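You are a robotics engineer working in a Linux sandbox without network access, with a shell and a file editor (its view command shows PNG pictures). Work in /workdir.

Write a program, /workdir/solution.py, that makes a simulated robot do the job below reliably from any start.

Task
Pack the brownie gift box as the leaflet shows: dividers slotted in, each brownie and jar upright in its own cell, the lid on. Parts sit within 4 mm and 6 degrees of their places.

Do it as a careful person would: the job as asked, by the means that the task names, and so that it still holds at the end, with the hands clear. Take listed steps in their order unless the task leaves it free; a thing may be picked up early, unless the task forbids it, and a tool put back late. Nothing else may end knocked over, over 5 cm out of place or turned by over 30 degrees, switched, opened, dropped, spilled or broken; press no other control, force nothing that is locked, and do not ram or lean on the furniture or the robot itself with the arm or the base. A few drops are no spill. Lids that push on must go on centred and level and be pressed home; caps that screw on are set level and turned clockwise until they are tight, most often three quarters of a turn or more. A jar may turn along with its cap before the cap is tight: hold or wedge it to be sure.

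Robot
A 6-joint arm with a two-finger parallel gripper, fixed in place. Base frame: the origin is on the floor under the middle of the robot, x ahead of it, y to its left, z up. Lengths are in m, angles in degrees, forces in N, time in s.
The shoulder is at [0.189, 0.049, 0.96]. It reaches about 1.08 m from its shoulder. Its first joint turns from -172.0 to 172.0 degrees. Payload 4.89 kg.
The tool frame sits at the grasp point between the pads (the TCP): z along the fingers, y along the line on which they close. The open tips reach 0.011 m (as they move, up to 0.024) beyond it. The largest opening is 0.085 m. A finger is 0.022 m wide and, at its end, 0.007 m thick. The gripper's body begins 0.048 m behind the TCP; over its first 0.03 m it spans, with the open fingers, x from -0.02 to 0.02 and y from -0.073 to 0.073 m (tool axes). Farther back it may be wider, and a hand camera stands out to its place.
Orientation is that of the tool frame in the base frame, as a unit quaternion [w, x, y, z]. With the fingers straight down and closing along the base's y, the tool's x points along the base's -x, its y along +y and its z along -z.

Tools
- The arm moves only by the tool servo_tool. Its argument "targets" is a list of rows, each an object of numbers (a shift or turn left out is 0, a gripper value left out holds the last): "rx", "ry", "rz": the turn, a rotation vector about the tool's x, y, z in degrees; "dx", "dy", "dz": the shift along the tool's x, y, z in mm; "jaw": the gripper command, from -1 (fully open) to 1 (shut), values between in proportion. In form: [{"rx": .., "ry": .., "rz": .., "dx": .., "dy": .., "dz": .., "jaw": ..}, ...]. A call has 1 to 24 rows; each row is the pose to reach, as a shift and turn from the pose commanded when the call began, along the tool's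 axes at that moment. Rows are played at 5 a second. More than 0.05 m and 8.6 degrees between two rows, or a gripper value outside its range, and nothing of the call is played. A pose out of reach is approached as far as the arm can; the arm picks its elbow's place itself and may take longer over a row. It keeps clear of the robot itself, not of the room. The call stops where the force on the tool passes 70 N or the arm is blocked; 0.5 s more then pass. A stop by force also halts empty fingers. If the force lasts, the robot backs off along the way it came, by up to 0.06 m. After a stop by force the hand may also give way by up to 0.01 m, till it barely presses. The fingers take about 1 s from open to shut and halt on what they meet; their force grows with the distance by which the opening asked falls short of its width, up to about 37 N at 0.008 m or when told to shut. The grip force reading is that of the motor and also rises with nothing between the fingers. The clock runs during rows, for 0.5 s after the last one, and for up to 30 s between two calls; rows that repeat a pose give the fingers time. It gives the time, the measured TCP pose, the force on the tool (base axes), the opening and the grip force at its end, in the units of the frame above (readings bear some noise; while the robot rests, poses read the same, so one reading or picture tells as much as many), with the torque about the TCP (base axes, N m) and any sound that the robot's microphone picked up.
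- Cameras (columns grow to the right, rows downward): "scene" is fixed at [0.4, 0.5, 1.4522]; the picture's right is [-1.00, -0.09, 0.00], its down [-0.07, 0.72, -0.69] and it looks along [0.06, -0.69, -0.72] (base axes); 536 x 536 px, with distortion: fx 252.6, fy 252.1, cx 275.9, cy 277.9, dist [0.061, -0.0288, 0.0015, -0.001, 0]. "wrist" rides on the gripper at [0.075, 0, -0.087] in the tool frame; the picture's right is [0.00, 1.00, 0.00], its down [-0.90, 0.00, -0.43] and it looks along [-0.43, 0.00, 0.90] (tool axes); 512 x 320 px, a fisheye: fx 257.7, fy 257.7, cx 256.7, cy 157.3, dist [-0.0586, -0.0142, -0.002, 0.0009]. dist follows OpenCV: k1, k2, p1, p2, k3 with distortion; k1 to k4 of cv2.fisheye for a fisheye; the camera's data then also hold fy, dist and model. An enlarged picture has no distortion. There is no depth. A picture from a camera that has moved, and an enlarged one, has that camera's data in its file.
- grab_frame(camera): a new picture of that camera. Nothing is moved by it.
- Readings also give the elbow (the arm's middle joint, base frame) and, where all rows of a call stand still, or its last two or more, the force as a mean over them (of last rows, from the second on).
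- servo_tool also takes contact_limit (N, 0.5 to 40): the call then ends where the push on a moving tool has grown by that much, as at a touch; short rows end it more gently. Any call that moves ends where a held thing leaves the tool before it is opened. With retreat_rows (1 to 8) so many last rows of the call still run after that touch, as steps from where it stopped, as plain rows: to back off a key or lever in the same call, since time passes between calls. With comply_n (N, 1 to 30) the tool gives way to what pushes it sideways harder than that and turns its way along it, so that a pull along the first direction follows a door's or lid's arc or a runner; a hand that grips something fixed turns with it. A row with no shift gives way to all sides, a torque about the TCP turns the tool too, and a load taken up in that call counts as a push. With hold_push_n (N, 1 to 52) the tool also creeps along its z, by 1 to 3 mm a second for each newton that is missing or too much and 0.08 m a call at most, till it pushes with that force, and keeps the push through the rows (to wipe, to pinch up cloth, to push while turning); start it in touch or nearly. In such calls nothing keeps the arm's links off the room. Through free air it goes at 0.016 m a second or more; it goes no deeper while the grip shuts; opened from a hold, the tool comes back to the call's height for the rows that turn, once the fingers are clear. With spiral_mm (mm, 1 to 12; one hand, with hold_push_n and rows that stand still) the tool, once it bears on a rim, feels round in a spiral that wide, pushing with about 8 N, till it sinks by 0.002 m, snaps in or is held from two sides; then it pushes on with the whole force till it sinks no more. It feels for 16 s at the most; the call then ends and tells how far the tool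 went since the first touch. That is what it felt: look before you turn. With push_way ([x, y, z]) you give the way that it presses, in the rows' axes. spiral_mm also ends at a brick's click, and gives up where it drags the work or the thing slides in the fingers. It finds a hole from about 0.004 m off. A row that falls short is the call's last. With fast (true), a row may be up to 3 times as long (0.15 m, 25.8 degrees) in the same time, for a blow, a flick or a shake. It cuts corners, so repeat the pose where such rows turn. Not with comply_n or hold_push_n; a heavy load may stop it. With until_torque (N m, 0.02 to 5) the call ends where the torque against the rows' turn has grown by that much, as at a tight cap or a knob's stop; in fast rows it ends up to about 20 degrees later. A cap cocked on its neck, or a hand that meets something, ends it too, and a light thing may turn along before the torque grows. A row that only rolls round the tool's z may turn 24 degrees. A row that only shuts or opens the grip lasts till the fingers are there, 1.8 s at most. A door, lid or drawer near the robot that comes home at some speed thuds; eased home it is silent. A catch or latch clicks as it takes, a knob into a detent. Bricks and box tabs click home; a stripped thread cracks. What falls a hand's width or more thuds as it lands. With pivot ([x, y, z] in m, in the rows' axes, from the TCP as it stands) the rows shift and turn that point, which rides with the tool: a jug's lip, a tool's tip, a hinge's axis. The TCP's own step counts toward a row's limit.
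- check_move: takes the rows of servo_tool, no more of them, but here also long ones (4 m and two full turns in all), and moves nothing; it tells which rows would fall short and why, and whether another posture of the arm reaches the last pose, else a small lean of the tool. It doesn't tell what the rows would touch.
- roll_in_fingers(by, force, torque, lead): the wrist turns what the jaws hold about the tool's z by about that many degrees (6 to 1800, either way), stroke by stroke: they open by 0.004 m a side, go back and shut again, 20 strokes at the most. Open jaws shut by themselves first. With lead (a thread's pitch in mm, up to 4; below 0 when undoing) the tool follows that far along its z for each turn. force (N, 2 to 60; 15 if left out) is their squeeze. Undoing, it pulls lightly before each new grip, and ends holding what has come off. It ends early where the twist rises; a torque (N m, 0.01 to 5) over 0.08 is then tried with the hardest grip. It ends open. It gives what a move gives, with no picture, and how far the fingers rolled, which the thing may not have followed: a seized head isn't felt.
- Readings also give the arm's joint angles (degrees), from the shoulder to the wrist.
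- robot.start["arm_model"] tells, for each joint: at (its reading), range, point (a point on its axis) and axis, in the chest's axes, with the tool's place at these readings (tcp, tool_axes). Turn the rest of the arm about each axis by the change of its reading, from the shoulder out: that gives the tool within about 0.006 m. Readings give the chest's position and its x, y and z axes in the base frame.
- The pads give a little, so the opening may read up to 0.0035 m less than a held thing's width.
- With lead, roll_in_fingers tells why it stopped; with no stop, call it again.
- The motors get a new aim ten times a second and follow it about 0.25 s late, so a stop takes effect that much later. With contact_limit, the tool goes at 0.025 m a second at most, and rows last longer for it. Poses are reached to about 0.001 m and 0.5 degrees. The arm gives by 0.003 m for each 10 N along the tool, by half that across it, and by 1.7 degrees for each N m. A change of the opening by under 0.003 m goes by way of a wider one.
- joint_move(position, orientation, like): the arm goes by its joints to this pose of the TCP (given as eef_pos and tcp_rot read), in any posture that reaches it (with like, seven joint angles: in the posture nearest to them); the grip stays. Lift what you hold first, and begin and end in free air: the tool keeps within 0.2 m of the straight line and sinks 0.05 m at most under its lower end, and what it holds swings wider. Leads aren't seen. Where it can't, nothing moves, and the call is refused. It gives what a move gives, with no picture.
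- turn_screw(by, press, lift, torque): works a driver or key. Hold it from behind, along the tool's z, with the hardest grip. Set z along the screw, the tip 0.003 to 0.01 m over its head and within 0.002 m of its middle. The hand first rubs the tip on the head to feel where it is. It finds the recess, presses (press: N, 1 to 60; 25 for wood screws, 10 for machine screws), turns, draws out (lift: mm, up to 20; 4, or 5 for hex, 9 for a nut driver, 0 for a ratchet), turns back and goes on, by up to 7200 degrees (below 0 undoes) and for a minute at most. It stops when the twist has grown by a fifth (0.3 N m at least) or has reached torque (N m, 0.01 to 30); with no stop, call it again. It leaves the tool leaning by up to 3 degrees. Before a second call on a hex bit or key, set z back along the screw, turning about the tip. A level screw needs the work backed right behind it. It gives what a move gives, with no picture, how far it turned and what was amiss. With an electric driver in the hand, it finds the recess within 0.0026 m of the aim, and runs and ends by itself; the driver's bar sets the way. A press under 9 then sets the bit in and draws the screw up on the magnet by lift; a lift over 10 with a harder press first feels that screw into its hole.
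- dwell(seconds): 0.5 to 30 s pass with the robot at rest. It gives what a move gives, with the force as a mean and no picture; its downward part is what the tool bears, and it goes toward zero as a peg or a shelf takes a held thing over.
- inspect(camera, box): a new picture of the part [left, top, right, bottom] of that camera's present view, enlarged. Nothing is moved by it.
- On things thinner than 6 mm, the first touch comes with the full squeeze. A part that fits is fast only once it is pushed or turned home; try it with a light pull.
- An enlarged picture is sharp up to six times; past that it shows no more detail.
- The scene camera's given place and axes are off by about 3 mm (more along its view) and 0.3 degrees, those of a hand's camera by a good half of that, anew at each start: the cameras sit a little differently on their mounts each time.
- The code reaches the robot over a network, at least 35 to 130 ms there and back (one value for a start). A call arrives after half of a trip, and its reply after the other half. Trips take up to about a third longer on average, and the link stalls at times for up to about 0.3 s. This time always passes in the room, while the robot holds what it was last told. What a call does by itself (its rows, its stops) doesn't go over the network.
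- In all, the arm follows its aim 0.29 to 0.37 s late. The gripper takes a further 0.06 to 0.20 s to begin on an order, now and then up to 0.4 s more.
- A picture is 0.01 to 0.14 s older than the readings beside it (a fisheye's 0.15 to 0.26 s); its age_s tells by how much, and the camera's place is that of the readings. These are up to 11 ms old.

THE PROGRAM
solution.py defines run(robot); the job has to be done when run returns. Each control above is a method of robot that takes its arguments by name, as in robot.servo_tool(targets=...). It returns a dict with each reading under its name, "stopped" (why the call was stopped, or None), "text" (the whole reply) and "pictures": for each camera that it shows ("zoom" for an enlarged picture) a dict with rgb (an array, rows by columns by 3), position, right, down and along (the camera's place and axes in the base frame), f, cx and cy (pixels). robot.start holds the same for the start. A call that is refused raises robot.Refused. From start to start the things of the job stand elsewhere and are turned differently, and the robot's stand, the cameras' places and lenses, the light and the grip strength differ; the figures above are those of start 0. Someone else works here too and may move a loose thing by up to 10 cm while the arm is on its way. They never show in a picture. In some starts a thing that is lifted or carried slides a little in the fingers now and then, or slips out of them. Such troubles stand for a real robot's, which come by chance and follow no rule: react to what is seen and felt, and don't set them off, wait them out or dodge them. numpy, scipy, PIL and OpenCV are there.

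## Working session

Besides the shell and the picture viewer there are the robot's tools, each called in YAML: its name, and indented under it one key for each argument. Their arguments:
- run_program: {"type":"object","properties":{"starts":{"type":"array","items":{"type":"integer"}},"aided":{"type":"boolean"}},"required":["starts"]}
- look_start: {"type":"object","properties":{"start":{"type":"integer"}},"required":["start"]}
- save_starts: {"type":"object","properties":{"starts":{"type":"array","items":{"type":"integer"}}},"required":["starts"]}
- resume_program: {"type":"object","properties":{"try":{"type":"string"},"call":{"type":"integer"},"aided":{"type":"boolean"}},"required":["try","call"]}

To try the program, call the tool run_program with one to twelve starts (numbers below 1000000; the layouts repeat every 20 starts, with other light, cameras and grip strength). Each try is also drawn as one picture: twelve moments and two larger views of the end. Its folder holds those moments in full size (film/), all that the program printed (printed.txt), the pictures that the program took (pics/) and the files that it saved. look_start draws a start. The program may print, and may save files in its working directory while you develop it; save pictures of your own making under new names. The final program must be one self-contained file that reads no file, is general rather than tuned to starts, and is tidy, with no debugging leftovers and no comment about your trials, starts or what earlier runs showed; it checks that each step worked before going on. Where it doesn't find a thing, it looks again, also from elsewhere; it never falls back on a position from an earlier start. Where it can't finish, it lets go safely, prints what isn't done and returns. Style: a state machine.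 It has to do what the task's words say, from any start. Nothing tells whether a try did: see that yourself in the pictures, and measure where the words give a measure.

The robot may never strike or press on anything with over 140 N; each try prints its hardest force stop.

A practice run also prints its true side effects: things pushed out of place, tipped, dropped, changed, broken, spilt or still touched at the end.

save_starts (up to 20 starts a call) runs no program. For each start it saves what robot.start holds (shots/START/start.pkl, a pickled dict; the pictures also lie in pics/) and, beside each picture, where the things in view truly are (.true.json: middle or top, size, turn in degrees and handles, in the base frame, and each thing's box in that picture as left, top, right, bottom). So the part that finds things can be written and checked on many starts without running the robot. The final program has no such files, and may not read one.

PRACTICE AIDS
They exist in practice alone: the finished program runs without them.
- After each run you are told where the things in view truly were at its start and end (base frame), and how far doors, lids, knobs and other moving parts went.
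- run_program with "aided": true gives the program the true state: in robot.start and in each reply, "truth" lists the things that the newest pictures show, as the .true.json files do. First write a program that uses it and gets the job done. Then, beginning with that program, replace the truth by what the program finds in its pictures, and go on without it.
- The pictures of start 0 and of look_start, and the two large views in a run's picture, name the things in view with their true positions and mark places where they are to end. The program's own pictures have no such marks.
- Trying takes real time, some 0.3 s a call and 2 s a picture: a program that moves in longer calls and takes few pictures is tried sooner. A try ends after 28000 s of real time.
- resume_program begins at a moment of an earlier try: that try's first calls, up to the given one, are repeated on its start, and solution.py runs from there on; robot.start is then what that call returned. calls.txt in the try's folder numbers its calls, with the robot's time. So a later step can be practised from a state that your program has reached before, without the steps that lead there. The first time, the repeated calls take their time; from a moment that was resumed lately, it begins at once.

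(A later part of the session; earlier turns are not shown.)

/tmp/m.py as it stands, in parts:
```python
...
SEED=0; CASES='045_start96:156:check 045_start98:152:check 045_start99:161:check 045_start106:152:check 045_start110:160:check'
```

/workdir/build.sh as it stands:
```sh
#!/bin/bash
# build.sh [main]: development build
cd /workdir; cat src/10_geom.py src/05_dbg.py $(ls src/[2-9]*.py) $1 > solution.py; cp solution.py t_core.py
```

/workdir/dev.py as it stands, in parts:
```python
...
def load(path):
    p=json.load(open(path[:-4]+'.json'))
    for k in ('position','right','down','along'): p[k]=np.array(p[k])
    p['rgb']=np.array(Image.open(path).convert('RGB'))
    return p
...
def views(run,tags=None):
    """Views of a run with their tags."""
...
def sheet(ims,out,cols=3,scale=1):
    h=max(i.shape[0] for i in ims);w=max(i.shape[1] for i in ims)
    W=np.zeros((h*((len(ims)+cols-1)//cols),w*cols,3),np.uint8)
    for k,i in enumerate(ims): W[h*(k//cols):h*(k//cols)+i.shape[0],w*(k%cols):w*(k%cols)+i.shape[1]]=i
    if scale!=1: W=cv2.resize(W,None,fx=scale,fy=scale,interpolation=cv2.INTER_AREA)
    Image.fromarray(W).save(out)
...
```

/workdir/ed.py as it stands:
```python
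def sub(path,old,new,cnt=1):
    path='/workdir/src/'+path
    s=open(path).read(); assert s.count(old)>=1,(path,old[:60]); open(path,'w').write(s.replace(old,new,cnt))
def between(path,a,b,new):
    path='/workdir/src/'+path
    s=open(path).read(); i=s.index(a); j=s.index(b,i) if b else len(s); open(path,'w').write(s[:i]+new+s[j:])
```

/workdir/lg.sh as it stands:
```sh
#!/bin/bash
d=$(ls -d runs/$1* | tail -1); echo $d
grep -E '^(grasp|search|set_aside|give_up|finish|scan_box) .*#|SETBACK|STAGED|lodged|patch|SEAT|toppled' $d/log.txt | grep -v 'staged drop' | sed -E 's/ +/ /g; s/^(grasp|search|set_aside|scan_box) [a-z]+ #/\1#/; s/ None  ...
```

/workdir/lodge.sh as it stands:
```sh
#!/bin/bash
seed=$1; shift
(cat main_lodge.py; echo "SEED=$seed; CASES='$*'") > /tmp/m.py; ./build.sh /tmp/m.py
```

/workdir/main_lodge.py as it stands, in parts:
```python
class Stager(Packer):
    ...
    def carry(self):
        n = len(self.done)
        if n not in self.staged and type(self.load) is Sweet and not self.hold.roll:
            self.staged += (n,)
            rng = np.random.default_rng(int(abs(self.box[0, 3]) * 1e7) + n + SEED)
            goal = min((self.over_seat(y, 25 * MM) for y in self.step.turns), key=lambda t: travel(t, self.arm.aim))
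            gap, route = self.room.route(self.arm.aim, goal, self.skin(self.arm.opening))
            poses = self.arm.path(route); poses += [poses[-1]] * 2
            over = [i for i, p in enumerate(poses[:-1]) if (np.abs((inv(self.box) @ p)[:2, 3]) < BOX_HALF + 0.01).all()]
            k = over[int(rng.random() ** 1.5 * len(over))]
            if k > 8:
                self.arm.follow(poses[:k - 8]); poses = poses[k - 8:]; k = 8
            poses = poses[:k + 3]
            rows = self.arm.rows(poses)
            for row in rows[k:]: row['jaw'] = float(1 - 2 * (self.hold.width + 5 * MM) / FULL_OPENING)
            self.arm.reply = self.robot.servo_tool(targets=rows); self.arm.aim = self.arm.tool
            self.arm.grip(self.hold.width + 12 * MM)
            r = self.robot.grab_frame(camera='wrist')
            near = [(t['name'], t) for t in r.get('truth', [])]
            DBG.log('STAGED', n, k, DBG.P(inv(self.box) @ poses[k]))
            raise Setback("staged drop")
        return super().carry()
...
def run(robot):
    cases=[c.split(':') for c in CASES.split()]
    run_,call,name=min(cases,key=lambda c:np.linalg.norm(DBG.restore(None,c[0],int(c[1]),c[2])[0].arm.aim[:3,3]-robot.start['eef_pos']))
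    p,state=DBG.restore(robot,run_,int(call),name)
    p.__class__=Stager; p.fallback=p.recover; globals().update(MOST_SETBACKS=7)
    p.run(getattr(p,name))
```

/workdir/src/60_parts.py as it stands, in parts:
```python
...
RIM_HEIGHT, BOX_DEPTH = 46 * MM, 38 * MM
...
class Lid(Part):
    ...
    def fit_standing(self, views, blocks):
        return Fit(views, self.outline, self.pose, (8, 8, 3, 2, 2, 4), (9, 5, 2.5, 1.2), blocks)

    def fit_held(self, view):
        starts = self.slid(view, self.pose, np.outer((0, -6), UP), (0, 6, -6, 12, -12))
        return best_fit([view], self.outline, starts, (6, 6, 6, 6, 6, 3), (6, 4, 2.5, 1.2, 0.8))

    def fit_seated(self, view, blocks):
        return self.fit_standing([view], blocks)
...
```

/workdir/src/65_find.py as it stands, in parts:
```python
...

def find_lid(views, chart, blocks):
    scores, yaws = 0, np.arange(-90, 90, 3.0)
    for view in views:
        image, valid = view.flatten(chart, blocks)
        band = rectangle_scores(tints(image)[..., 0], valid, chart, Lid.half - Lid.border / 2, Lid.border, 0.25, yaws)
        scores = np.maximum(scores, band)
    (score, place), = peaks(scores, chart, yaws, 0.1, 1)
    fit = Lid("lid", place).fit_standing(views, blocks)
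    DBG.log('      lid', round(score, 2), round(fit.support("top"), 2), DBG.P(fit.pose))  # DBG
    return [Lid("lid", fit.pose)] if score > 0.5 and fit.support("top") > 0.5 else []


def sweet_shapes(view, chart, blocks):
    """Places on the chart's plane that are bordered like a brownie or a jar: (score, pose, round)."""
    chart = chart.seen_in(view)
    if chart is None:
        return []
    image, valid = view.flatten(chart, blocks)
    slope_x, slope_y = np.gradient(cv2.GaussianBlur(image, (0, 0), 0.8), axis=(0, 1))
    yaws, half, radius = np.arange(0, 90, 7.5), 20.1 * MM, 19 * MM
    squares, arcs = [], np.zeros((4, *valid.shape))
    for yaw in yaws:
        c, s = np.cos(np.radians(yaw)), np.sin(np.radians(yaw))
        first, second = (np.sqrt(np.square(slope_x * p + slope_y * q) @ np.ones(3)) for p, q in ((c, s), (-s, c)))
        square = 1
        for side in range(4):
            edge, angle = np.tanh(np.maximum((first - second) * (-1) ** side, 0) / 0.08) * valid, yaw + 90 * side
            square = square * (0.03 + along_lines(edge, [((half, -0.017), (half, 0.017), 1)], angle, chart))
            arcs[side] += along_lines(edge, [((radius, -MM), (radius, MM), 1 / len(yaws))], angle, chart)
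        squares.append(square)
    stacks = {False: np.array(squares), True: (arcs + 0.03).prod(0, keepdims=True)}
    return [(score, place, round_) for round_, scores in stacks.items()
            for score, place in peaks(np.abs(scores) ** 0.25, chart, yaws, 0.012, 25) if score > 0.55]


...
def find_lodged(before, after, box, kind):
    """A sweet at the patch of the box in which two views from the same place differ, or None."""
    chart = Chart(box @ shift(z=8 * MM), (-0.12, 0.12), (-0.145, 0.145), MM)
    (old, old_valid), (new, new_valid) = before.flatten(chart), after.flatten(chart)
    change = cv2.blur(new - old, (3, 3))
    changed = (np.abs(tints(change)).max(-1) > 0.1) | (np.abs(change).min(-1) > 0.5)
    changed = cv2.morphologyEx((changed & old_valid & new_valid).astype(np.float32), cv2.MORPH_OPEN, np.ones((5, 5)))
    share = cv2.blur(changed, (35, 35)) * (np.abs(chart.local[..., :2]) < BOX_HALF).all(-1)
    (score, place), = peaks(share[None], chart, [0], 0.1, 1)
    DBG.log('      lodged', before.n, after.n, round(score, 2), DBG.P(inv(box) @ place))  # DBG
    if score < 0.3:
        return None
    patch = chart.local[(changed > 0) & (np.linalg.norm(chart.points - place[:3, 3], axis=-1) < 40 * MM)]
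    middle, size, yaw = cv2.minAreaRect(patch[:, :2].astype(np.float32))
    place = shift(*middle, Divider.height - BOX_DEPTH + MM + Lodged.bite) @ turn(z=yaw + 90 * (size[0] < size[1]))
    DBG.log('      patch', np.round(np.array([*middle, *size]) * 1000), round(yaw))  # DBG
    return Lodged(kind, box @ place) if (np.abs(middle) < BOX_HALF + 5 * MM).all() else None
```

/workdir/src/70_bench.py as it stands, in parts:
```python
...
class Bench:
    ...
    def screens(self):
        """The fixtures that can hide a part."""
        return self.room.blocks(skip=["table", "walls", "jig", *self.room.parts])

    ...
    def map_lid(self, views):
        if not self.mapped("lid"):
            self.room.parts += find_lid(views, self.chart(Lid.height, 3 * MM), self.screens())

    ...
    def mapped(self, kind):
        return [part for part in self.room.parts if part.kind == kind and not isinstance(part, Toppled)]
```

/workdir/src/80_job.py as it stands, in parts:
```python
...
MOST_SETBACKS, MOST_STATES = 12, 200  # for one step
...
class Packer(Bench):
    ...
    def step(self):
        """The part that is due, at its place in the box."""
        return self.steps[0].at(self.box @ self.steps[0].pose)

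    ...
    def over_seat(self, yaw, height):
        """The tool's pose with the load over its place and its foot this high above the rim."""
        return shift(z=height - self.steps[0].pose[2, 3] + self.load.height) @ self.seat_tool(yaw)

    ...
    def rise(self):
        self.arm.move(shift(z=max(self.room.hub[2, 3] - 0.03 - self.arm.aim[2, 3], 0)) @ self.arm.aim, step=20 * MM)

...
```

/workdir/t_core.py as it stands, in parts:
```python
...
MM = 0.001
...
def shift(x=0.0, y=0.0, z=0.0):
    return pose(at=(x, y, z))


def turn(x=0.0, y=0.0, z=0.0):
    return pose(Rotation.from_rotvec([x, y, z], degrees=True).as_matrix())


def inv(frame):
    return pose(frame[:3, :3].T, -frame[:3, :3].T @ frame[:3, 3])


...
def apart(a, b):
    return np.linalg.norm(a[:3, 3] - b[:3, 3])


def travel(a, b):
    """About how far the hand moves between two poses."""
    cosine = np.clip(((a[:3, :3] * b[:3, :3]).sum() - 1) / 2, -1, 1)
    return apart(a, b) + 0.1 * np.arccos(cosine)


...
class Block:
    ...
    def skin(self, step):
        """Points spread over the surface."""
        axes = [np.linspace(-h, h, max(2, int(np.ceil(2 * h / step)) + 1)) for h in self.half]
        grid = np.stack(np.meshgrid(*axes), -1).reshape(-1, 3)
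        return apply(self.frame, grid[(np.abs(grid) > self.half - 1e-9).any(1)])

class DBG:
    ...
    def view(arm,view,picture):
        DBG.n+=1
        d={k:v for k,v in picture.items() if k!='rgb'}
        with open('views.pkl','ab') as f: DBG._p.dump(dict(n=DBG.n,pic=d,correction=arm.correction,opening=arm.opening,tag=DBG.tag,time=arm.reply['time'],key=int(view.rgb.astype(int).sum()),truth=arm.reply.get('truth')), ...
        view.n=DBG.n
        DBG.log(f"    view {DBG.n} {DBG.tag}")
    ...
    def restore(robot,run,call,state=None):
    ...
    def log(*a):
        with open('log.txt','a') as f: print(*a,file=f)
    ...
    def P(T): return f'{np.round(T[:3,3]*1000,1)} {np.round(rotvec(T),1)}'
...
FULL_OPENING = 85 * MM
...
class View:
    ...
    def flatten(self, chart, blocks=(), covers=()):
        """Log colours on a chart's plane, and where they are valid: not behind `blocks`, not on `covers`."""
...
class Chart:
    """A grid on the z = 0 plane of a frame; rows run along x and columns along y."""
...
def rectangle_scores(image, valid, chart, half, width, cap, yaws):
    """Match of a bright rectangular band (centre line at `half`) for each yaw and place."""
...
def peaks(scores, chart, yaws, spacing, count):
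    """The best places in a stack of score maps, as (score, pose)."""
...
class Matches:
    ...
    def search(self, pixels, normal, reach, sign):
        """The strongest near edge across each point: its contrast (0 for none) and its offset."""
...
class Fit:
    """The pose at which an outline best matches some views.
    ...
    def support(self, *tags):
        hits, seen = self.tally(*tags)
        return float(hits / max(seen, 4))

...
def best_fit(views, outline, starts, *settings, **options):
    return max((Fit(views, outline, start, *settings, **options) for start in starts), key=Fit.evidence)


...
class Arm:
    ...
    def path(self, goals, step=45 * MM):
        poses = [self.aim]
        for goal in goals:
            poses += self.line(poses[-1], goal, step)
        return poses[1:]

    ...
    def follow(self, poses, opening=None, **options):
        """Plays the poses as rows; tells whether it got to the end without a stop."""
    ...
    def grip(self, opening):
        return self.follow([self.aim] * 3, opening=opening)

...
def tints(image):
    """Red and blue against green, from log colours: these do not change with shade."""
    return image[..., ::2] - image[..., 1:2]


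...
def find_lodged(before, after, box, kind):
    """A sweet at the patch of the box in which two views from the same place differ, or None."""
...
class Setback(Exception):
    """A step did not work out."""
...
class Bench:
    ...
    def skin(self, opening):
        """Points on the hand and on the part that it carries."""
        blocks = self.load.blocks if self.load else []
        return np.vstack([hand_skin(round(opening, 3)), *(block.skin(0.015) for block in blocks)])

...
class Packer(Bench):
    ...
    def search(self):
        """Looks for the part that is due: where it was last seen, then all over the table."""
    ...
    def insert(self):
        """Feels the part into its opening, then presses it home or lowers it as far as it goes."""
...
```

```bash
cd /workdir && python - <<'EOF'
from dev import *
V=views('runs/047_start98',(23,26))
sheet([v.rgb for v in V],'v/a.png',2,1)
EOF
awk '/^grasp jar #305/,/SETBACK/' runs/047_start98/log.txt | cut -c1-200; grep -o '"name": "toffee sauce jar[^}]*' -r runs/047_start98/*.txt | head -2; python - <<'EOF'
import sys; sys.path.insert(0,'/workdir')
from dev import *
v=views('/workdir/runs/047_start98',(23,))[0]
print([t for t in v.meta['truth'] or [] if 'jar' in t['name']])
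EOF
```

```text
grasp jar #305
      plan jar 5.7 (0.0, 180.0, 0.0, 0.0, 0.0, 0.075, 0.042, 0.006, 0.0, 0.0)
      route 20 1
    t427.1 n17 [704.   31.5 877.7] err[ 0.2 -0.   1. ] F[0.22, -0.42, 0.05] T[-0.01, 0.0, 0.01] w75.0 g0.0    
      route 20 1
    t429.3 n6 [703.8  31.7 832. ] err[-0.   0.2  0.3] F[0.26, -0.33, -0.31] T[-0.01, -0.01, -0.02] w75.0 g0.0    
    t431.4 n3 [704.2  31.8 807. ] err[0.4 0.3 0.3] F[0.05, -0.48, 0.12] T[0.01, 0.0, 0.0] w75.0 g0.1 {'contact_limit': 6}   
    t433.6 n3 [704.2  31.8 807.1] err[0.3 0.2 0.3] F[-0.03, -0.05, 0.09] T[0.03, 0.01, 0.0] w26.5 g0.0    
SETBACK 433.6 grasp jar the fingers did not close on the part None [44. 71. 67.]
[{'name': 'toffee sauce jar', 'centre': [0.662, -0.013, 0.765], 'size': [0.039, 0.039, 0.034], 'yaw': 50.0, 'tilt': 0, 'foot_top_z': [0.748, 0.782]}, {'name': 'toffee sauce jar', 'centre': [0.71, 0.033, 0.767], 'size': [0.039, 0.039, 0.034], 'yaw': -5.0, 'tilt': 91, 'foot_top_z': [0.74, 0.794]}]
```

View /workdir/v/a.png

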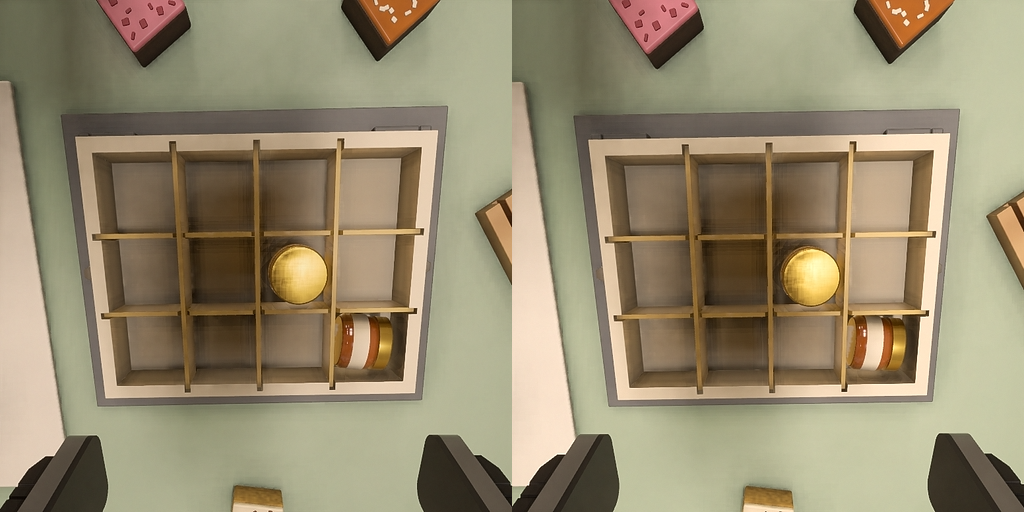

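```bash
cd /workdir && sed -i 's/if n not in self.staged and type(self.load) is Sweet/if n>6 and n not in self.staged and type(self.load) is Sweet/; s/MOST_SETBACKS=7/MOST_SETBACKS=6/; s/int(rng.random() \*\* 1.5 \* len(over))/int(rng.random() * len(over))/' main_lodge.py && ./lodge.sh 0 045_start96:156:check 045_start98:152:check 045_start99:161:check 045_start106:152:check 045_start110:160:check
```

```text
(no output)
```

resume_program:
  try: "045_start98"
  call: 152
  aided: true

```text
start 98: the program ran to its end; ended at 1098 s after 778 calls; force stops 0; side effects: none; picture: runs/048_start98/film.png
truly, at the start (base frame, m): long gold divider middle [0.581, 0.279, 0.762], turned 34.0 degrees; long gold divider middle [0.601, 0.249, 0.762], turned 34.0 degrees; short gold divider middle [0.622, 0.22, 0.762], turned 34.0 degrees; short gold divider middle [0.642, 0.19, 0.762], turned 34.0 degrees; short gold divider middle [0.662, 0.16, 0.762], turned 34.0 degrees; toffee sauce jar middle [0.486, -0.247, 0.757], turned 48.0 degrees; toffee sauce jar middle [0.643, -0.219, 0.763], turned -95.0 degrees; toffee brownie middle [0.57, -0.458, 0.755], turned 172.0 degrees; toffee brownie middle [0.5, 0.044, 0.755], turned 129.0 degrees; toffee brownie middle [0.5, -0.469, 0.755], turned -61.0 degrees; toffee brownie middle [0.83, -0.347, 0.761], turned 41.0 degrees; pistachio brownie middle [0.753, -0.284, 0.761], turned 89.0 degrees; pistachio brownie middle [0.528, -0.359, 0.76], turned 90.0 degrees; raspberry brownie middle [0.571, -0.268, 0.761], turned 93.0 degrees; raspberry brownie middle [0.501, -0.107, 0.755], turned -145.0 degrees; blondie middle [0.89, -0.43, 0.755], turned 58.0 degrees
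truly, at the end (base frame, m): long gold divider middle [0.636, -0.041, 0.765], turned 90.0 degrees; long gold divider middle [0.685, -0.04, 0.765], turned 90.0 degrees; short gold divider middle [0.66, -0.041, 0.765], turned 0.0 degrees; short gold divider middle [0.661, -0.09, 0.765], turned 0.0 degrees; short gold divider middle [0.66, 0.009, 0.765], turned 0.0 degrees; toffee sauce jar middle [0.66, -0.065, 0.765], turned 50.0 degrees; toffee sauce jar middle [0.66, -0.016, 0.765], turned -96.0 degrees; toffee brownie middle [0.61, -0.067, 0.763], turned -90.0 degrees; toffee brownie middle [0.661, -0.117, 0.763], turned 91.0 degrees; toffee brownie middle [0.661, 0.034, 0.763], turned -90.0 degrees; toffee brownie middle [0.711, -0.016, 0.763], turned 0.0 degrees; pistachio brownie middle [0.611, -0.016, 0.763], turned -180.0 degrees; pistachio brownie middle [0.709, -0.066, 0.763], turned 178.0 degrees; raspberry brownie middle [0.702, 0.022, 0.798], turned 89.0 degrees; raspberry brownie middle [0.612, -0.116, 0.763], turned 180.0 degrees; blondie middle [0.611, 0.035, 0.763], turned 179.0 degrees
The box is packed and its lid is on.
```

```bash
cd /workdir; ./lg.sh '*_start98' 650
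```

```text
runs/048_start98
SEAT 220 shor 1.0 0.0 -0.1 0  | grasp#165 | SEAT 250 jar 0.8 0.2 0.1 0  | grasp#194 | SEAT 282 jar 0.9 -0.5 1.2 0  | grasp#227 | 
STAGED 7 2 [-90.9 63. 64.8] | scan_box#239 |  lodged 14 16 0.45 [-82. 60. 8.] |  patch [-104. 61. 42. 47.] 30 | search#242 | grasp#257 | SEAT 339 toff 1.0 1.1 0.5 0  | grasp#292 | 
STAGED 8 7 [ -57.9 -108.6 67.1] | SEAT 373 toff 0.8 0.6 -0.8 0 UNNAMED | SEAT 378 toff 0.6 2.0 -0.4 0 UNNAMED | SEAT 385 toff 0.5 -1.2 0.5 0 UNNAMED | SB check toffee the part is not in its place | scan_box#328 |  lodged 23 31 0.6 [ -58. -107. 8.] |  patch [ -58. -124. 41. 40.] 90 | search#331 | grasp#363 | SEAT 453 toff 1.0 -0.4 -1.0 0  | grasp#397 | 
STAGED 9 2 [-68. 71.9 69.3] | SEAT 482 toff 1.0 0.4 0.5 0 UNNAMED | SEAT 486 toff 0.6 0.4 -2.6 0 UNNAMED | SEAT 494 toff 0.6 0.1 1.3 0 UNNAMED | SB check toffee the part is not in its place | scan_box#427 |  lodged 42 50 0.44 [-82. 61. 8.] |  patch [-104. 61. 41. 47.] 29 | search#430 |  toppled [('jar', 0.27, -22, 100), ('brownie', 0.87, 61, 179)] | grasp#470 | SEAT 593 toff 1.0 0.8 -0.8 0  | grasp#515 | set_aside#523 | grasp#534 | set_aside#541 | search#549 | grasp#557 | 
STAGED 10 8 [ -0.6 -75. 66.1] | SEAT 696 toff 1.0 2.5 -1.9 0  | SEAT 708 toff 1.0 0.1 -0.9 0  | grasp#595 | 
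STAGED 11 7 [ 26.9 -62. 65.3] | SEAT 734 pist 0.8 -1.0 -1.0 -1 UNNAMED | SEAT 738 pist 0.6 0.4 2.3 0 UNNAMED | SEAT 746 pist 0.5 0.5 -0.5 0 UNNAMED | SB check pistachio the part is not in its place | scan_box#624 |  lodged 74 82 1.0 [ 14. -74. 8.] |  patch [ 18. -73. 48. 47.] 90 | grasp#627 | set_aside#635 | grasp#648 | SEAT 809 pist 0.9 -1.2 -0.1 -2  | grasp#677 | 
STAGED 12 4 [ 12.3 -90. 68.8] | scan_box#689 |  lodged 88 90 0.57 [ 21. -107. 8.] |  patch [ 23. -125. 40. 42.] 90 | search#692 | grasp#700 | SEAT 868 pist 1.0 0.8 0.4 0  | grasp#730 | 
STAGED 13 8 [49.8 75. 65.8] | SEAT 893 rasp 0.6 0.9 0.2 0  | grasp#756 | 
STAGED 14 6 [-50.2 -75. 64.9] | SEAT 918 rasp 0.9 -0.6 -0.1 -4  | SEAT 932 rasp 1.0 3.0 -1.5 -1  | SEAT 946 rasp 1.0 1.4 -0.3 -1  | grasp#804 | 
STAGED 15 3 [ 87.1 -57.2 66.3] | SEAT 969 blon 0.9 0.9 -0.7 0 UNNAMED | SEAT 973 blon 1.0 0.9 -2.5 0 UNNAMED | SEAT 982 blon 0.6 -1.1 1.1 0 UNNAMED | SB check blondie the part is not in its place | scan_box#833 |  lodged 109 117 0.6 [ 82. -49. 8.] |  patch [ 97. -47. 39. 37.] 90 | search#836 | grasp#845 | SEAT 1020 blon 1.0 0.6 0.7 0  | grasp#874 | 
STAGED 16 8 [ 7.8 -31.5 67.9] | scan_box#887 |  lodged 124 126 0.55 [ 28. -56. 8.] |  patch [ 36. -62. 48. 50.] 80 | grasp#890 | set_aside#898 | grasp#909 | SEAT 1098 blon 0.8 -0.3 1.3 -1  | finish lid #930 | 
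```

```bash
cd /workdir && python - <<'EOF'
from ed import *
between('80_job.py','''        self.rise()
        if dropped and apart(self.last_seen, self.step.pose) < 0.08:''','''    def rise(self):''','''        self.rise()
        if self.last_seen is None:
            return self.locate
        if isinstance(self.step, Sweet):
            sunk = not dropped and isinstance(self.part, Lodged) and apart(self.part.pose, self.step.pose) < 25 * MM
            if sunk or self.overview and apart(self.last_seen, self.box) < 0.3:
                return self.check if sunk else self.scan_box
        elif dropped and apart(self.last_seen, self.step.pose) < 0.08:
            return self.check
        return self.search

''')
EOF
sed -n '/def recover/,/def rise/p' src/80_job.py
cat > main_lid.py <<'EOF'


class Stager(Packer):
    """Practice only: lets the lid go a few times on its way."""
    staged = 0
    def carry(self):
        if self.staged < DROPS and type(self.load) is Lid:
            self.staged += 1; self.setbacks = self.states = 0
            rng = np.random.default_rng(int(abs(self.box[0, 3]) * 1e7) + self.staged + SEED)
            goal = min((self.over_seat(y, 25 * MM) for y in self.step.turns), key=lambda t: travel(t, self.arm.aim))
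            gap, route = self.room.route(self.arm.aim, goal, self.skin(self.arm.opening))
            poses = self.arm.path(route); poses += [poses[-1]] * 2
            k = int(rng.random() ** 0.7 * (len(poses) - 2))
            if k > 8:
                self.arm.follow(poses[:k - 8]); poses = poses[k - 8:]; k = 8
            poses = poses[:k + 3]
            rows = self.arm.rows(poses)
            for row in rows[k:]: row['jaw'] = float(1 - 2 * (self.hold.width + 5 * MM) / FULL_OPENING)
            self.arm.reply = self.robot.servo_tool(targets=rows); self.arm.aim = self.arm.tool
            self.arm.grip(self.hold.width + 12 * MM)
            DBG.log('STAGED', self.staged, k, DBG.P(inv(self.box) @ poses[k]))
            raise Setback("staged drop")
        return super().carry()


def run(robot):
    cases=[c.split(':') for c in CASES.split()]
    run_,call,name=min(cases,key=lambda c:np.linalg.norm(DBG.restore(None,c[0],int(c[1]),c[2])[0].arm.aim[:3,3]-robot.start['eef_pos']))
    p,state=DBG.restore(robot,run_,int(call),name)
    p.__class__=Stager; p.fallback=p.recover; globals().update(MOST_SETBACKS=5)
    p.run(getattr(p,name))
EOF
cat > lid.sh <<'EOF'
#!/bin/bash
seed=$1; drops=$2; shift; shift
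(cat main_lid.py; echo "SEED=$seed; DROPS=$drops; CASES='$*'") > /tmp/m.py; ./build.sh /tmp/m.py
EOF
chmod +x lid.sh; for r in 96 98 99 106 110; do echo $r $(grep -E '^carry lid' runs/045_start$r/log.txt | tail -1); done
```

```text
    def recover(self):
        if self.load and self.holding():
            if isinstance(self.load, Sweet) and self.setbacks % 2 == 0:
                return self.set_aside
            return self.put_back if self.setbacks == 5 else self.lift_out
        dropped, self.load = self.load, None
        if self.arm.opening < FULL_OPENING - 5 * MM and self.hold:
            self.arm.grip(max(self.hold.opening, self.arm.opening))
        if dropped:
            self.last_seen = self.arm.tool
        self.rise()
        if self.last_seen is None:
            return self.locate
        if isinstance(self.step, Sweet):
            sunk = not dropped and isinstance(self.part, Lodged) and apart(self.part.pose, self.step.pose) < 25 * MM
            if sunk or self.overview and apart(self.last_seen, self.box) < 0.3:
                return self.check if sunk else self.scan_box
        elif dropped and apart(self.last_seen, self.step.pose) < 0.08:
            return self.check
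        return self.search

    def rise(self):
96 carry lid #518
98 carry lid #490
99 carry lid #494
106 carry lid #486
110 carry lid #563
```

```bash
cd /workdir && ./build.sh && cat > t_lg2.py <<'EOF'
from dev import *; from t_core import *
import sys
DBG.log=staticmethod(lambda *a:print(*a,end=' '))
for run in sys.argv[1:]:
    box=pickle.load(open(f'runs/{run}/box.pkl','rb'))[0]
    V=views(f'runs/{run}',('record_box',))
    ims=[]
    for a,b in zip(V,V[1:]):
        find_lodged(a,b,box,'jar'); print()
    for a,b in list(zip(V,V[1:]))[-2:]:
        ch=Chart(box@shift(z=.008),(-0.12,0.12),(-0.145,0.145),MM)
        (o,ov),(n,nv)=a.flatten(ch),b.flatten(ch)
        c=cv2.blur(n-o,(3,3)); m=(np.abs(tints(c)).max(-1)>0.1)|(np.abs(c).min(-1)>0.5)
        f=lambda x,v:np.clip((np.exp(x)-8)*np.where(v,1,.4)[...,None],0,255).astype(np.uint8)
        M=np.dstack([m*255,cv2.morphologyEx((m&ov&nv).astype(np.float32),cv2.MORPH_OPEN,np.ones((5,5)))*255,(~(ov&nv))*160]).astype(np.uint8)
        ims.append(np.hstack([f(o,ov),f(n,nv),M]))
sheet(ims,'v/a.png',1,1)
EOF
python t_lg2.py 048_start98
```

```text
      lodged 2 8 0.92 [ 0. 24.  8.] [0. 0. 0.]       patch [ 0. 26. 42. 42.] 90 
      lodged 8 14 0.95 [  0. -19.   8.] [0. 0. 0.]       patch [ -3. -24.  39.  46.] 0 
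      lodged 14 23 0.8 [42. 30.  8.] [0. 0. 0.]       patch [45. 25. 44. 43.] 90 
      lodged 23 42 0.95 [-49. -26.   8.] [0. 0. 0.]       patch [-47. -24.  43.  41.] 90 
      lodged 42 65 0.95 [-3. 66.  8.] [0. 0. 0.]       patch [ 1. 71. 42. 45.] 0 
      lodged 65 74 0.99 [ -2. -73.   8.] [0. 0. 0.]       patch [ -1. -70.  40.  42.] 0 
      lodged 74 88 1.0 [ 45. -24.   8.] [0. 0. 0.]       patch [ 45. -23.  45.  41.] 90 
      lodged 88 97 1.0 [-48.  22.   8.] [0. 0. 0.]       patch [-45.  25.  41.  43.] 0 
      lodged 97 101 1.0 [39. 60.  8.] [0. 0. 0.]       patch [46. 65. 49. 48.] 88 
      lodged 101 109 1.0 [-48. -74.   8.] [0. 0. 0.]       patch [-45. -64.  42.  56.] 0 
      lodged 109 124 0.12 [ 12. -73.   8.] [0. 0. 0.] 
```

View /workdir/v/a.png

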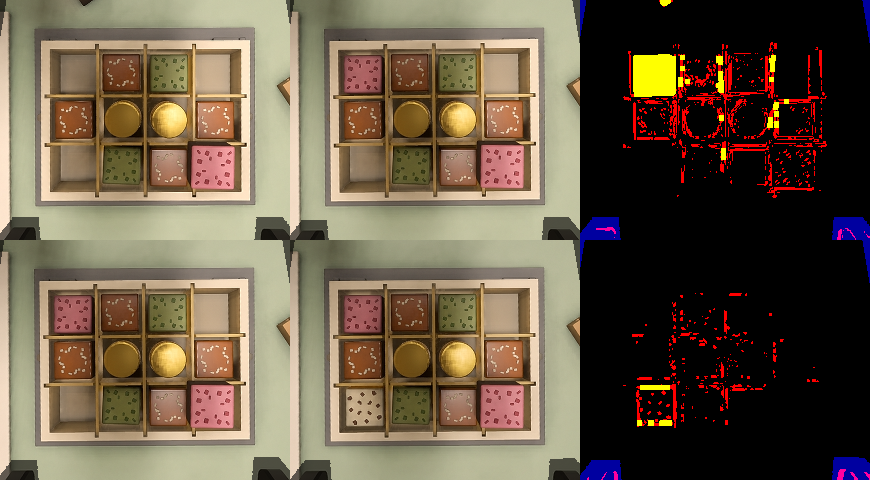

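```bash
cd /workdir && python - <<'EOF'
from ed import *
between('65_find.py','''    change = cv2.blur(new - old, (3, 3))
''','''    share = cv2.blur(changed, (35, 35))''','''    grain = [cv2.blur(np.abs(image - cv2.medianBlur(image, 5)).mean(-1), (11, 11)) for image in (old, new)]
    change = cv2.blur(new - old, (3, 3))
    changed = (np.abs(tints(change)).max(-1) > 0.1) | (np.abs(change).min(-1) > 0.5) | (grain[1] > 0.02 + 2 * grain[0])
    changed = cv2.morphologyEx((changed & old_valid & new_valid).astype(np.float32), cv2.MORPH_OPEN, np.ones((7, 7)))
''')
sub('65_find.py','''    share = cv2.blur(changed, (35, 35))''','''    DBG.mask = changed  # DBG
    share = cv2.blur(changed, (35, 35))''')
EOF
./build.sh; cat > t_lg2.py <<'EOF'
from dev import *; from t_core import *
import sys,re
DBG.log=staticmethod(lambda *a:print(*a[:5],end=' '))
ims=[]
for run in sys.argv[1:]:
    box=pickle.load(open(f'runs/{run}/box.pkl','rb'))[0]
    V={v.n:v for v in views(f'runs/{run}',('record_box','scan_box'))}
    R=[n for n in V if V[n].tag=='record_box']
    pairs=[tuple(map(int,m)) for m in re.findall(r'lodged (\d+) (\d+)',open(f'runs/{run}/log.txt').read())]
    for a,b in pairs+list(zip(R,R[1:]))[-6:]:
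        find_lodged(V[a],V[b],box,'jar'); print()
        n,_=V[b].flatten(Chart(box@shift(z=.008),(-0.12,0.12),(-0.145,0.145),MM))
        im=np.clip(np.exp(n)-8,0,255).astype(np.uint8).copy()
        cv2.drawContours(im,cv2.findContours(DBG.mask.astype(np.uint8),cv2.RETR_LIST,cv2.CHAIN_APPROX_NONE)[0],-1,(0,0,255),1); ims.append(im)
sheet(ims,'v/a.png',5,1)
EOF
python t_lg2.py 048_start98 | cut -c1-120
```

```text
      lodged 14 16 0.53 [-82.  61.   8.] [0. 0. 0.]       patch [-102.   62.   44.   54.] 23 
      lodged 23 31 0.6 [ -57. -107.    8.] [0. 0. 0.]       patch [ -56. -124.   41.   48.] 90 
      lodged 42 50 0.47 [-82.  61.   8.] [0. 0. 0.]       patch [-104.   61.   42.   47.] 29 
      lodged 74 82 1.0 [ 15. -77.   8.] [0. 0. 0.]       patch [ 20. -73.  48.  50.] 90 
      lodged 88 90 0.63 [  22. -107.    8.] [0. 0. 0.]       patch [  23. -123.   44.   44.] 90 
      lodged 109 117 0.57 [ 82. -45.   8.] [0. 0. 0.]       patch [ 99. -47.  39.  48.] 0 
      lodged 124 126 0.45 [ 29. -59.   8.] [0. 0. 0.]       patch [ 29. -59.  46.  30.] 59 
      lodged 65 74 1.0 [ -3. -71.   8.] [0. 0. 0.]       patch [  0. -70.  42.  48.] 90 
      lodged 74 88 1.0 [ 44. -26.   8.] [0. 0. 0.]       patch [ 46. -24.  47.  46.] 90 
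      lodged 88 97 1.0 [-49.  24.   8.] [0. 0. 0.]       patch [-50.  27.  46.  49.] 90 
      lodged 97 101 1.0 [39. 60.  8.] [0. 0. 0.]       patch [46. 65. 49. 48.] 88 
      lodged 101 109 1.0 [-49. -69.   8.] [0. 0. 0.]       patch [-49. -67.  50.  49.] 0 
      lodged 109 124 0.96 [ 47. -66.   8.] [0. 0. 0.]       patch [ 47. -71.  46.  45.] 90 
```

View /workdir/v/a.png

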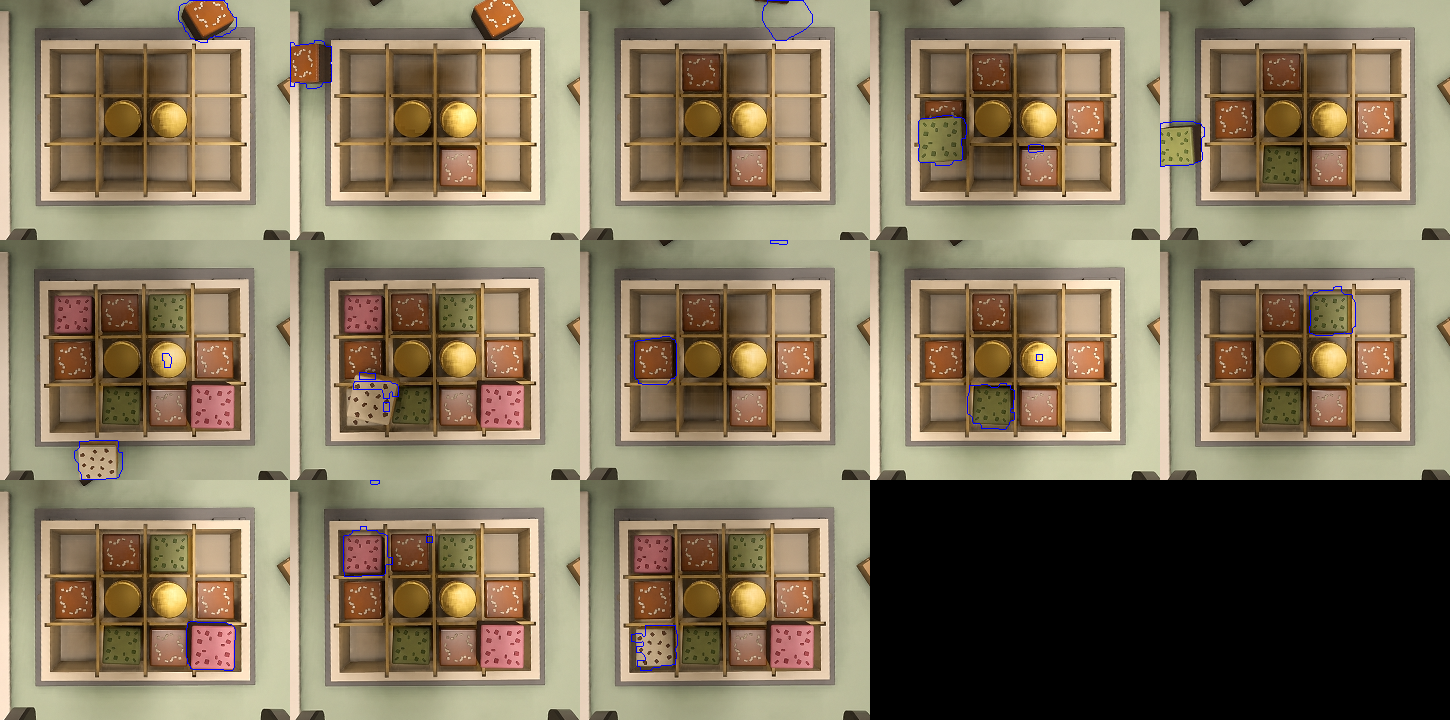

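```bash
cd /workdir && sed -i 's/cv2.MORPH_OPEN, np.ones((7, 7)))/cv2.MORPH_OPEN, np.ones((5, 5)))/' src/65_find.py && ./build.sh && python t_lg2.py 048_start98 047_start98 | cut -c1-120 | sed -n '7p;13,16p'; ./lid.sh 0 4 045_start96:518:carry 045_start98:490:carry 045_start99:494:carry 045_start106:486:carry
```

```text
      lodged 124 126 0.55 [ 30. -55.   8.] [0. 0. 0.]       patch [ 37. -61.  47.  49.] 80 
      lodged 109 124 0.96 [ 42. -66.   8.] [0. 0. 0.]       patch [ 47. -71.  46.  45.] 90 
      lodged 2 4 0.0 [-120. -145.    8.] [0. 0. 0.] 
      lodged 19 23 0.89 [40. 67.  8.] [0. 0. 0.]       patch [42. 72. 46. 42.] 90 
      lodged 19 24 0.89 [41. 67.  8.] [0. 0. 0.]       patch [42. 72. 46. 43.] 90 
```

resume_program:
  try: "045_start106"
  call: 486
  aided: true

```text
start 106: the program ran to its end; ended at 805 s after 165 calls; force stops 0; side effects: none; picture: runs/049_start106/film.png
truly, at the start (base frame, m): long gold divider middle [0.612, 0.129, 0.762], turned 1.0 degrees; long gold divider middle [0.613, 0.093, 0.762], turned 1.0 degrees; short gold divider middle [0.614, 0.057, 0.762], turned 1.0 degrees; short gold divider middle [0.615, 0.021, 0.762], turned 1.0 degrees; short gold divider middle [0.616, -0.015, 0.762], turned 1.0 degrees; toffee sauce jar middle [0.518, -0.169, 0.757], turned -98.0 degrees; toffee sauce jar middle [0.66, -0.572, 0.763], turned -79.0 degrees; toffee brownie middle [0.55, -0.586, 0.759], turned 17.0 degrees; toffee brownie middle [0.491, -0.232, 0.755], turned -19.0 degrees; toffee brownie middle [0.528, -0.335, 0.758], turned 96.0 degrees; toffee brownie middle [0.478, -0.526, 0.755], turned 93.0 degrees; pistachio brownie middle [0.489, -0.437, 0.755], turned 1.0 degrees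; pistachio brownie middle [0.829, -0.54, 0.761], turned 93.0 degrees; raspberry brownie middle [0.655, -0.446, 0.761], turned 8.0 degrees; raspberry brownie middle [0.752, -0.338, 0.76], turned 140.0 degrees; blondie middle [0.888, -0.606, 0.755], turned -164.0 degrees
truly, at the end (base frame, m): long gold divider middle [0.636, -0.191, 0.765], turned 90.0 degrees; long gold divider middle [0.686, -0.191, 0.765], turned 90.0 degrees; short gold divider middle [0.661, -0.191, 0.765], turned 0.0 degrees; short gold divider middle [0.661, -0.241, 0.765], turned 0.0 degrees; short gold divider middle [0.661, -0.141, 0.765], turned 0.0 degrees; toffee sauce jar middle [0.66, -0.215, 0.765], turned -100.0 degrees; toffee sauce jar middle [0.66, -0.167, 0.765], turned -78.0 degrees; toffee brownie middle [0.661, -0.264, 0.763], turned 0.0 degrees; toffee brownie middle [0.659, -0.115, 0.763], turned -91.0 degrees; toffee brownie middle [0.61, -0.217, 0.763], turned 90.0 degrees; toffee brownie middle [0.711, -0.166, 0.763], turned 91.0 degrees; pistachio brownie middle [0.71, -0.215, 0.763], turned 91.0 degrees; pistachio brownie middle [0.61, -0.167, 0.763], turned 91.0 degrees; raspberry brownie middle [0.711, -0.115, 0.763], turned 0.0 degrees; raspberry brownie middle [0.611, -0.267, 0.763], turned -179.0 degrees; blondie middle [0.609, -0.117, 0.763], turned 179.0 degrees
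Not done: lid
```

```bash
cd /workdir; d=$(ls -d runs/*_start106 | tail -1); grep -vE '^    t|route|view' $d/log.txt | cut -c1-150 | head -70
```

```text
carry lid #486
STAGED 1 8 [132.9 146.3 142.8] [  -0.9 -180.    -0. ]
SETBACK 587.8 carry lid staged drop None [ 77.  88. 160.]
recover lid #499
search lid #501
      lid 0.6 0.31 [810.3 -24.3 762.3] [0.3 1.2 0.3]
      lid 0.51 0.53 [804.2 -17.2 760.5] [-2.9 -0.6  1.5]
locate lid #509
      plan lid 24.5 (0.0, 0.0, 0.0, 0.0, 0.0, 0.034, 0.018, -0.004, 0.0, 0.0)
      remeasure lid 0.26 0.0 [-1.1  5.7  0.3] [-2.1 -2.5 -0.7] z 0.0025 lean 5.9
SETBACK 600.5 locate lid the part is not where it was None [149. 174. 119.]
recover lid #513
search lid #515
      lid 0.69 0.28 [806.3 -26.1 759.7] [ 0.3 -1.9  3.9]
      lid 0.48 0.5 [804.9 -20.2 757.2] [-0.6  1.   1.6]
      lid 0.58 0.31 [804.2  -4.9 758.9] [-0.4 -0.2  3.1]
      lid 0.4 0.52 [813.9 -18.7 757.1] [-0.5  1.4 -2.4]
      lid 0.23 0.1 [669.6  58.  757.5] [  0.3   0.1 -87.5]
      lid 0.17 0.25 [ 746.7 -462.   749.4] [0.  0.1 0.4]
      lid 0.19 0.2 [ 619.4 -466.6  756.4] [-0.9 -0.2  0.3]
      strays [(0.71, array([ 0.892, -0.022])), (0.65, array([0.727, 0.082])), (0.62, array([0.876, 0.086])), (0.62, array([ 0.896, -0.088]))]
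      shape 0.56 toffee [ 0.883 -0.012  0.774] 0.08 0.07
      toppled [('jar', 0.18, -36, 91), ('brownie', 0.31, -11, 173)] [891.6   2.1 746.9] [ -0.5 177.2  -9.7]
      toppled [('jar', 0.15, -41, 178), ('brownie', 0.4, 0, 174)] [741.3  61.5 744.2] [ -3.3 174.1   0.3]
      toppled [('jar', 0.23, -28, 87), ('brownie', 0.25, -17, 177)] [863.1  70.2 742.1] [ -4.9 177.6   3.7]
      toppled [('jar', 0.18, -25, 94), ('brownie', 0.41, 1, 176)] [893.9 -91.  746.6] [ -2.1 176.5  -1.3]
SETBACK 690.8 search lid the part is nowhere to be seen None [232. 105. 165.]
recover lid #575
search lid #576
      lid 0.62 0.24 [804.4 -16.6 755.8] [ 1.9 -2.1  2.4]
      lid 0.53 0.33 [802.5 -30.  758.7] [-0.1  0.7  3.6]
      shape 0.57 toffee [ 0.813 -0.029  0.774] 0.58 0.16
      lid 0.42 0.53 [805.5 -24.1 759.5] [-2.9  0.7  1.6]
      lid 0.34 0.69 [852.4   0.2 757.2] [  1.   -0.8 -85.8]
      lid 0.3 0.55 [820.7 -21.2 758.4] [ 0.4 -0.5 -0.5]
      lid 0.16 0.24 [ 746.5 -461.7  750.4] [ 0.6 -0.2  0.6]
      lid 0.18 0.25 [ 619.3 -462.2  753. ] [2.6 0.  0.5]
      strays [(0.77, array([0.877, 0.077])), (0.72, array([ 0.889, -0.025])), (0.67, array([0.808, 0.073])), (0.66, array([0.748, 0.064]))]
      toppled [('jar', 0.22, -30, 88), ('brownie', 0.27, -17, 92)] [882.9  70.2 763. ] [-3.4 91.7 -1.4]
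      toppled [('jar', 0.24, -26, 90), ('brownie', 0.23, -19, 91)] [862.4 -45.5 759.9] [-127.6   -5.6  126.2]
      toppled [('jar', 0.21, -32, 99), ('brownie', 0.17, -29, 88)] [799.4 101.  759. ] [-71.1  64.8  71.4]
      toppled [('jar', 0.24, -27, 87), ('brownie', 0.46, 8, 175)] [737.2  63.2 749. ] [ -2.  179.2  -7.2]
SETBACK 782.8 search lid the part is nowhere to be seen None [ 87. 258. 166.]
recover lid #636
search lid #637
      lid 0.57 0.42 [807.2 -35.5 762.1] [0.2 0.1 4.3]
      lid 0.53 0.77 [806.  -26.4 758. ] [-3.3  1.1  1.1]
locate lid #645
      plan lid 21.8 (0.0, 0.0, 0.0, 0.0, 0.0, 0.034, 0.018, -0.004, 0.0, 0.0)
      remeasure lid 0.35 0.0 [-2.9  1.4 -1.6] [-0.   1.5 -0.5] z -0.0017 lean 4.2
SETBACK 801.6 locate lid the part is not where it was None [146. 163. 118.]
give_up lid #649
```

```bash
cd /workdir; python - <<'EOF'
from dev import *
V=views('runs/049_start106')
print([(v.n,v.tag) for v in V][:14])
for v in V[:4]: print([t for t in v.meta['truth'] or [] if 'lid' in t['name']])
sheet([cv2.resize(v.rgb,(400,400)) for v in V[:4]],'v/a.png',4,1)
EOF
```

```text
[(1, 'search'), (2, 'search'), (3, 'locate'), (4, 'search'), (5, 'search'), (6, 'search'), (7, 'search'), (8, 'search'), (9, 'search'), (10, 'search'), (11, 'search'), (12, 'search'), (13, 'search'), (14, 'search')]
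[]
[]
[]
[]
```

View /workdir/v/a.png

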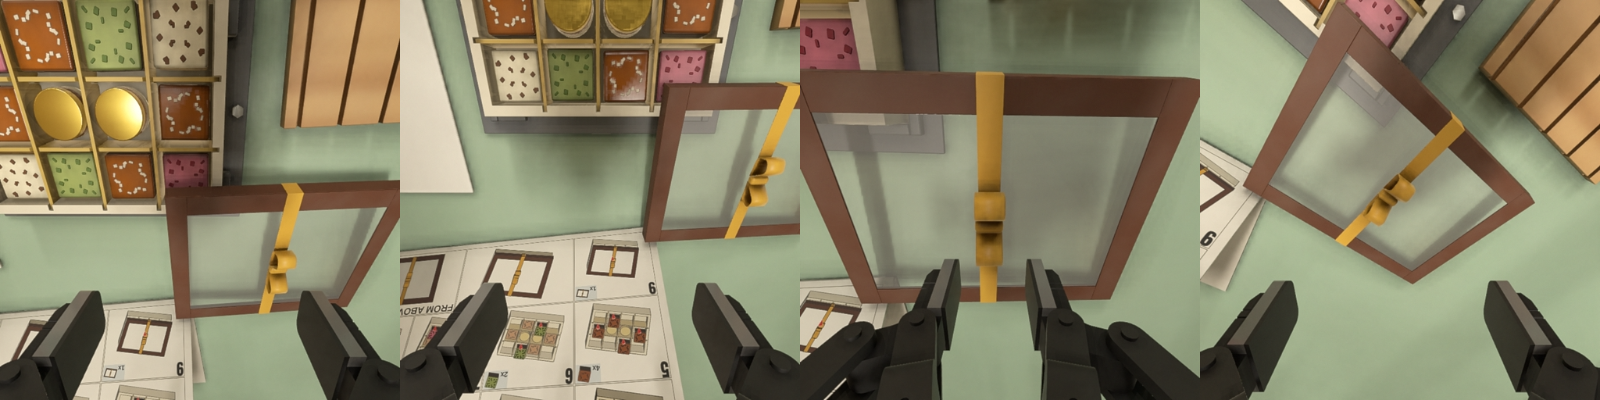

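```bash
cd /workdir && python - <<'EOF'
from ed import *
between('65_find.py','''def find_lid(''','''def sweet_shapes(''','''def find_lid(views, charts, blocks):
    """The lid, in a list, if it lies near one of these charts."""
    found, yaws = [], np.arange(-90, 90, 3.0)
    for chart in charts:
        bands = [rectangle_scores(tints(image)[..., 0], valid, chart, Lid.half - Lid.border / 2, Lid.border, 0.25, yaws)
                 for image, valid in (view.flatten(chart, blocks) for view in views)]
        found += peaks(np.max(bands, 0), chart, yaws, 0.1, 1)
    score, place = max(found, key=lambda peak: peak[0])
    fit = Lid("lid", place).fit_anyhow(views, blocks)
    DBG.log('      lid', round(score, 2), round(fit.support("top"), 2), DBG.P(fit.pose))  # DBG
    return [Lid("lid", fit.pose)] if score > 0.45 and fit.support("top") > 0.6 else []


''')
sub('60_parts.py','''        return Fit(views, self.outline, self.pose, (8, 8, 3, 2, 2, 4), (9, 5, 2.5, 1.2), blocks)
''','''        return Fit(views, self.outline, self.pose, (8, 8, 3, 2, 2, 4), (9, 5, 2.5, 1.2), blocks)

    def fit_anyhow(self, views, blocks):
        """Allows for a lid that has been dropped and lies propped up on something."""
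        starts = [self.pose @ turn(x, y) for x in (0, 12, -12) for y in (0, 12, -12)]
        return best_fit(views, self.outline, starts, (15, 15, 15, 8, 8, 5), (15, 12, 9, 5, 2.5, 1.2), blocks)
''')
sub('70_bench.py','''            self.room.parts += find_lid(views, self.chart(Lid.height, 3 * MM), self.screens())''','''            charts = [self.chart(Lid.height + share * RIM_HEIGHT, 3 * MM) for share in (0, 0.5, 1)]
            self.room.parts += find_lid(views, charts, self.screens())''')
EOF
./build.sh; cat > t_lid2.py <<'EOF'
from dev import *; from t_core import *
import sys,time
DBG.log=staticmethod(lambda *a:print(*a)); DBG.save=staticmethod(lambda *a:0)
p,_=DBG.restore(None,'049_start106',501,'search')
for v in views('runs/049_start106',('search',))[:17]:
    p.room.parts=[]; t=time.time(); print(v.n,end=' '); p.map_lid([v])
for run in ('045_start96','045_start99','045_start104','045_start110'):
    c=int(re.search(r'^locate long #(\d+)',open(f'runs/{run}/log.txt').read(),re.M)[1]) if (re:=__import__('re')) else 0
    p,_=DBG.restore(None,run,c,'locate'); print(run,DBG.P(p.mapped('lid')[0].pose)); p.room.parts=[]
    V=views(f'runs/{run}',('survey',))[:6]; t=time.time(); p.map_lid(V); print(round(time.time()-t,1),'s')
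EOF
python t_lid2.py
```

```text
1       lid 0.6 0.94 [801.9 -22.8 781.3] [-4.9  9.9  0.2]
2       lid 0.51 0.95 [801.4 -22.4 779. ] [-5.8  8.6 -0.1]
4       lid 0.77 0.97 [801.8 -22.9 782.4] [-5.4  9.7  0.1]
5       lid 0.48 0.95 [802.7 -22.9 782.7] [-5.7  9.3  0.1]
6       lid 0.59 0.82 [800.5 -40.  786.9] [-3.3 10.4  0.3]
7       lid 0.41 0.39 [640.5   6.3 793.6] [-6.9  2.2 -0.3]
8       lid 0.26 0.47 [ 632.2 -175.3  802.9] [-9.7 -2.6 -1.6]
9       lid 0.22 0.43 [ 882.9 -503.2  808.6] [ 1.3 -0.6  1. ]
10       lid 0.19 0.37 [ 618.5 -472.6  773.6] [20.8  0.1  0.4]
11       lid 0.28 0.96 [802.5 -24.3 782.2] [-4.7 10.3  0.4]
12       lid 0.27 0.68 [777.7  43.8 757.4] [ 3.9  1.3 92. ]
13       lid 0.29 0.99 [804.5 -20.5 775. ] [-4.4 10.8  0.3]
14       lid 0.29 1.0 [804.7 -24.4 775.6] [-5.8 10.5 -0. ]
15       lid 0.29 0.95 [802.8 -22.3 779.5] [-5.8  8.7 -0.1]
16       lid 0.28 0.92 [804.9 -26.8 767.9] [-2.6  6.5  1.2]
17       lid 0.32 0.85 [778.2 -47.4 780.3] [-11.2   1.6 -89.7]
18       lid 0.28 0.88 [778.3 -51.2 782.5] [-11.    2.7 -89.5]
045_start96 [884.6 144.5 756.8] [ -0.2  -0.2 -20.8]
      lid 0.93 0.58 [884.7 144.3 757.1] [  0.1   0.1 -20.8]
14.8 s
045_start99 [809.5 233.6 757.4] [  0.1  -0.  -85.2]
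      lid 0.93 0.95 [809.5 233.5 757.2] [  0.2   0.1 -85.1]
14.0 s
045_start104 [912.1 219.3 757.2] [-0.2  0.3 81.8]
      lid 0.93 0.92 [912.2 219.2 756.4] [-0.3  0.1 81.8]
14.1 s
045_start110 [759.1 252.7 757.4] [-0.1  0.1 72.1]
      lid 0.93 0.83 [759.  252.6 757. ] [ 0.1 -0.2 72.1]
14.6 s
```

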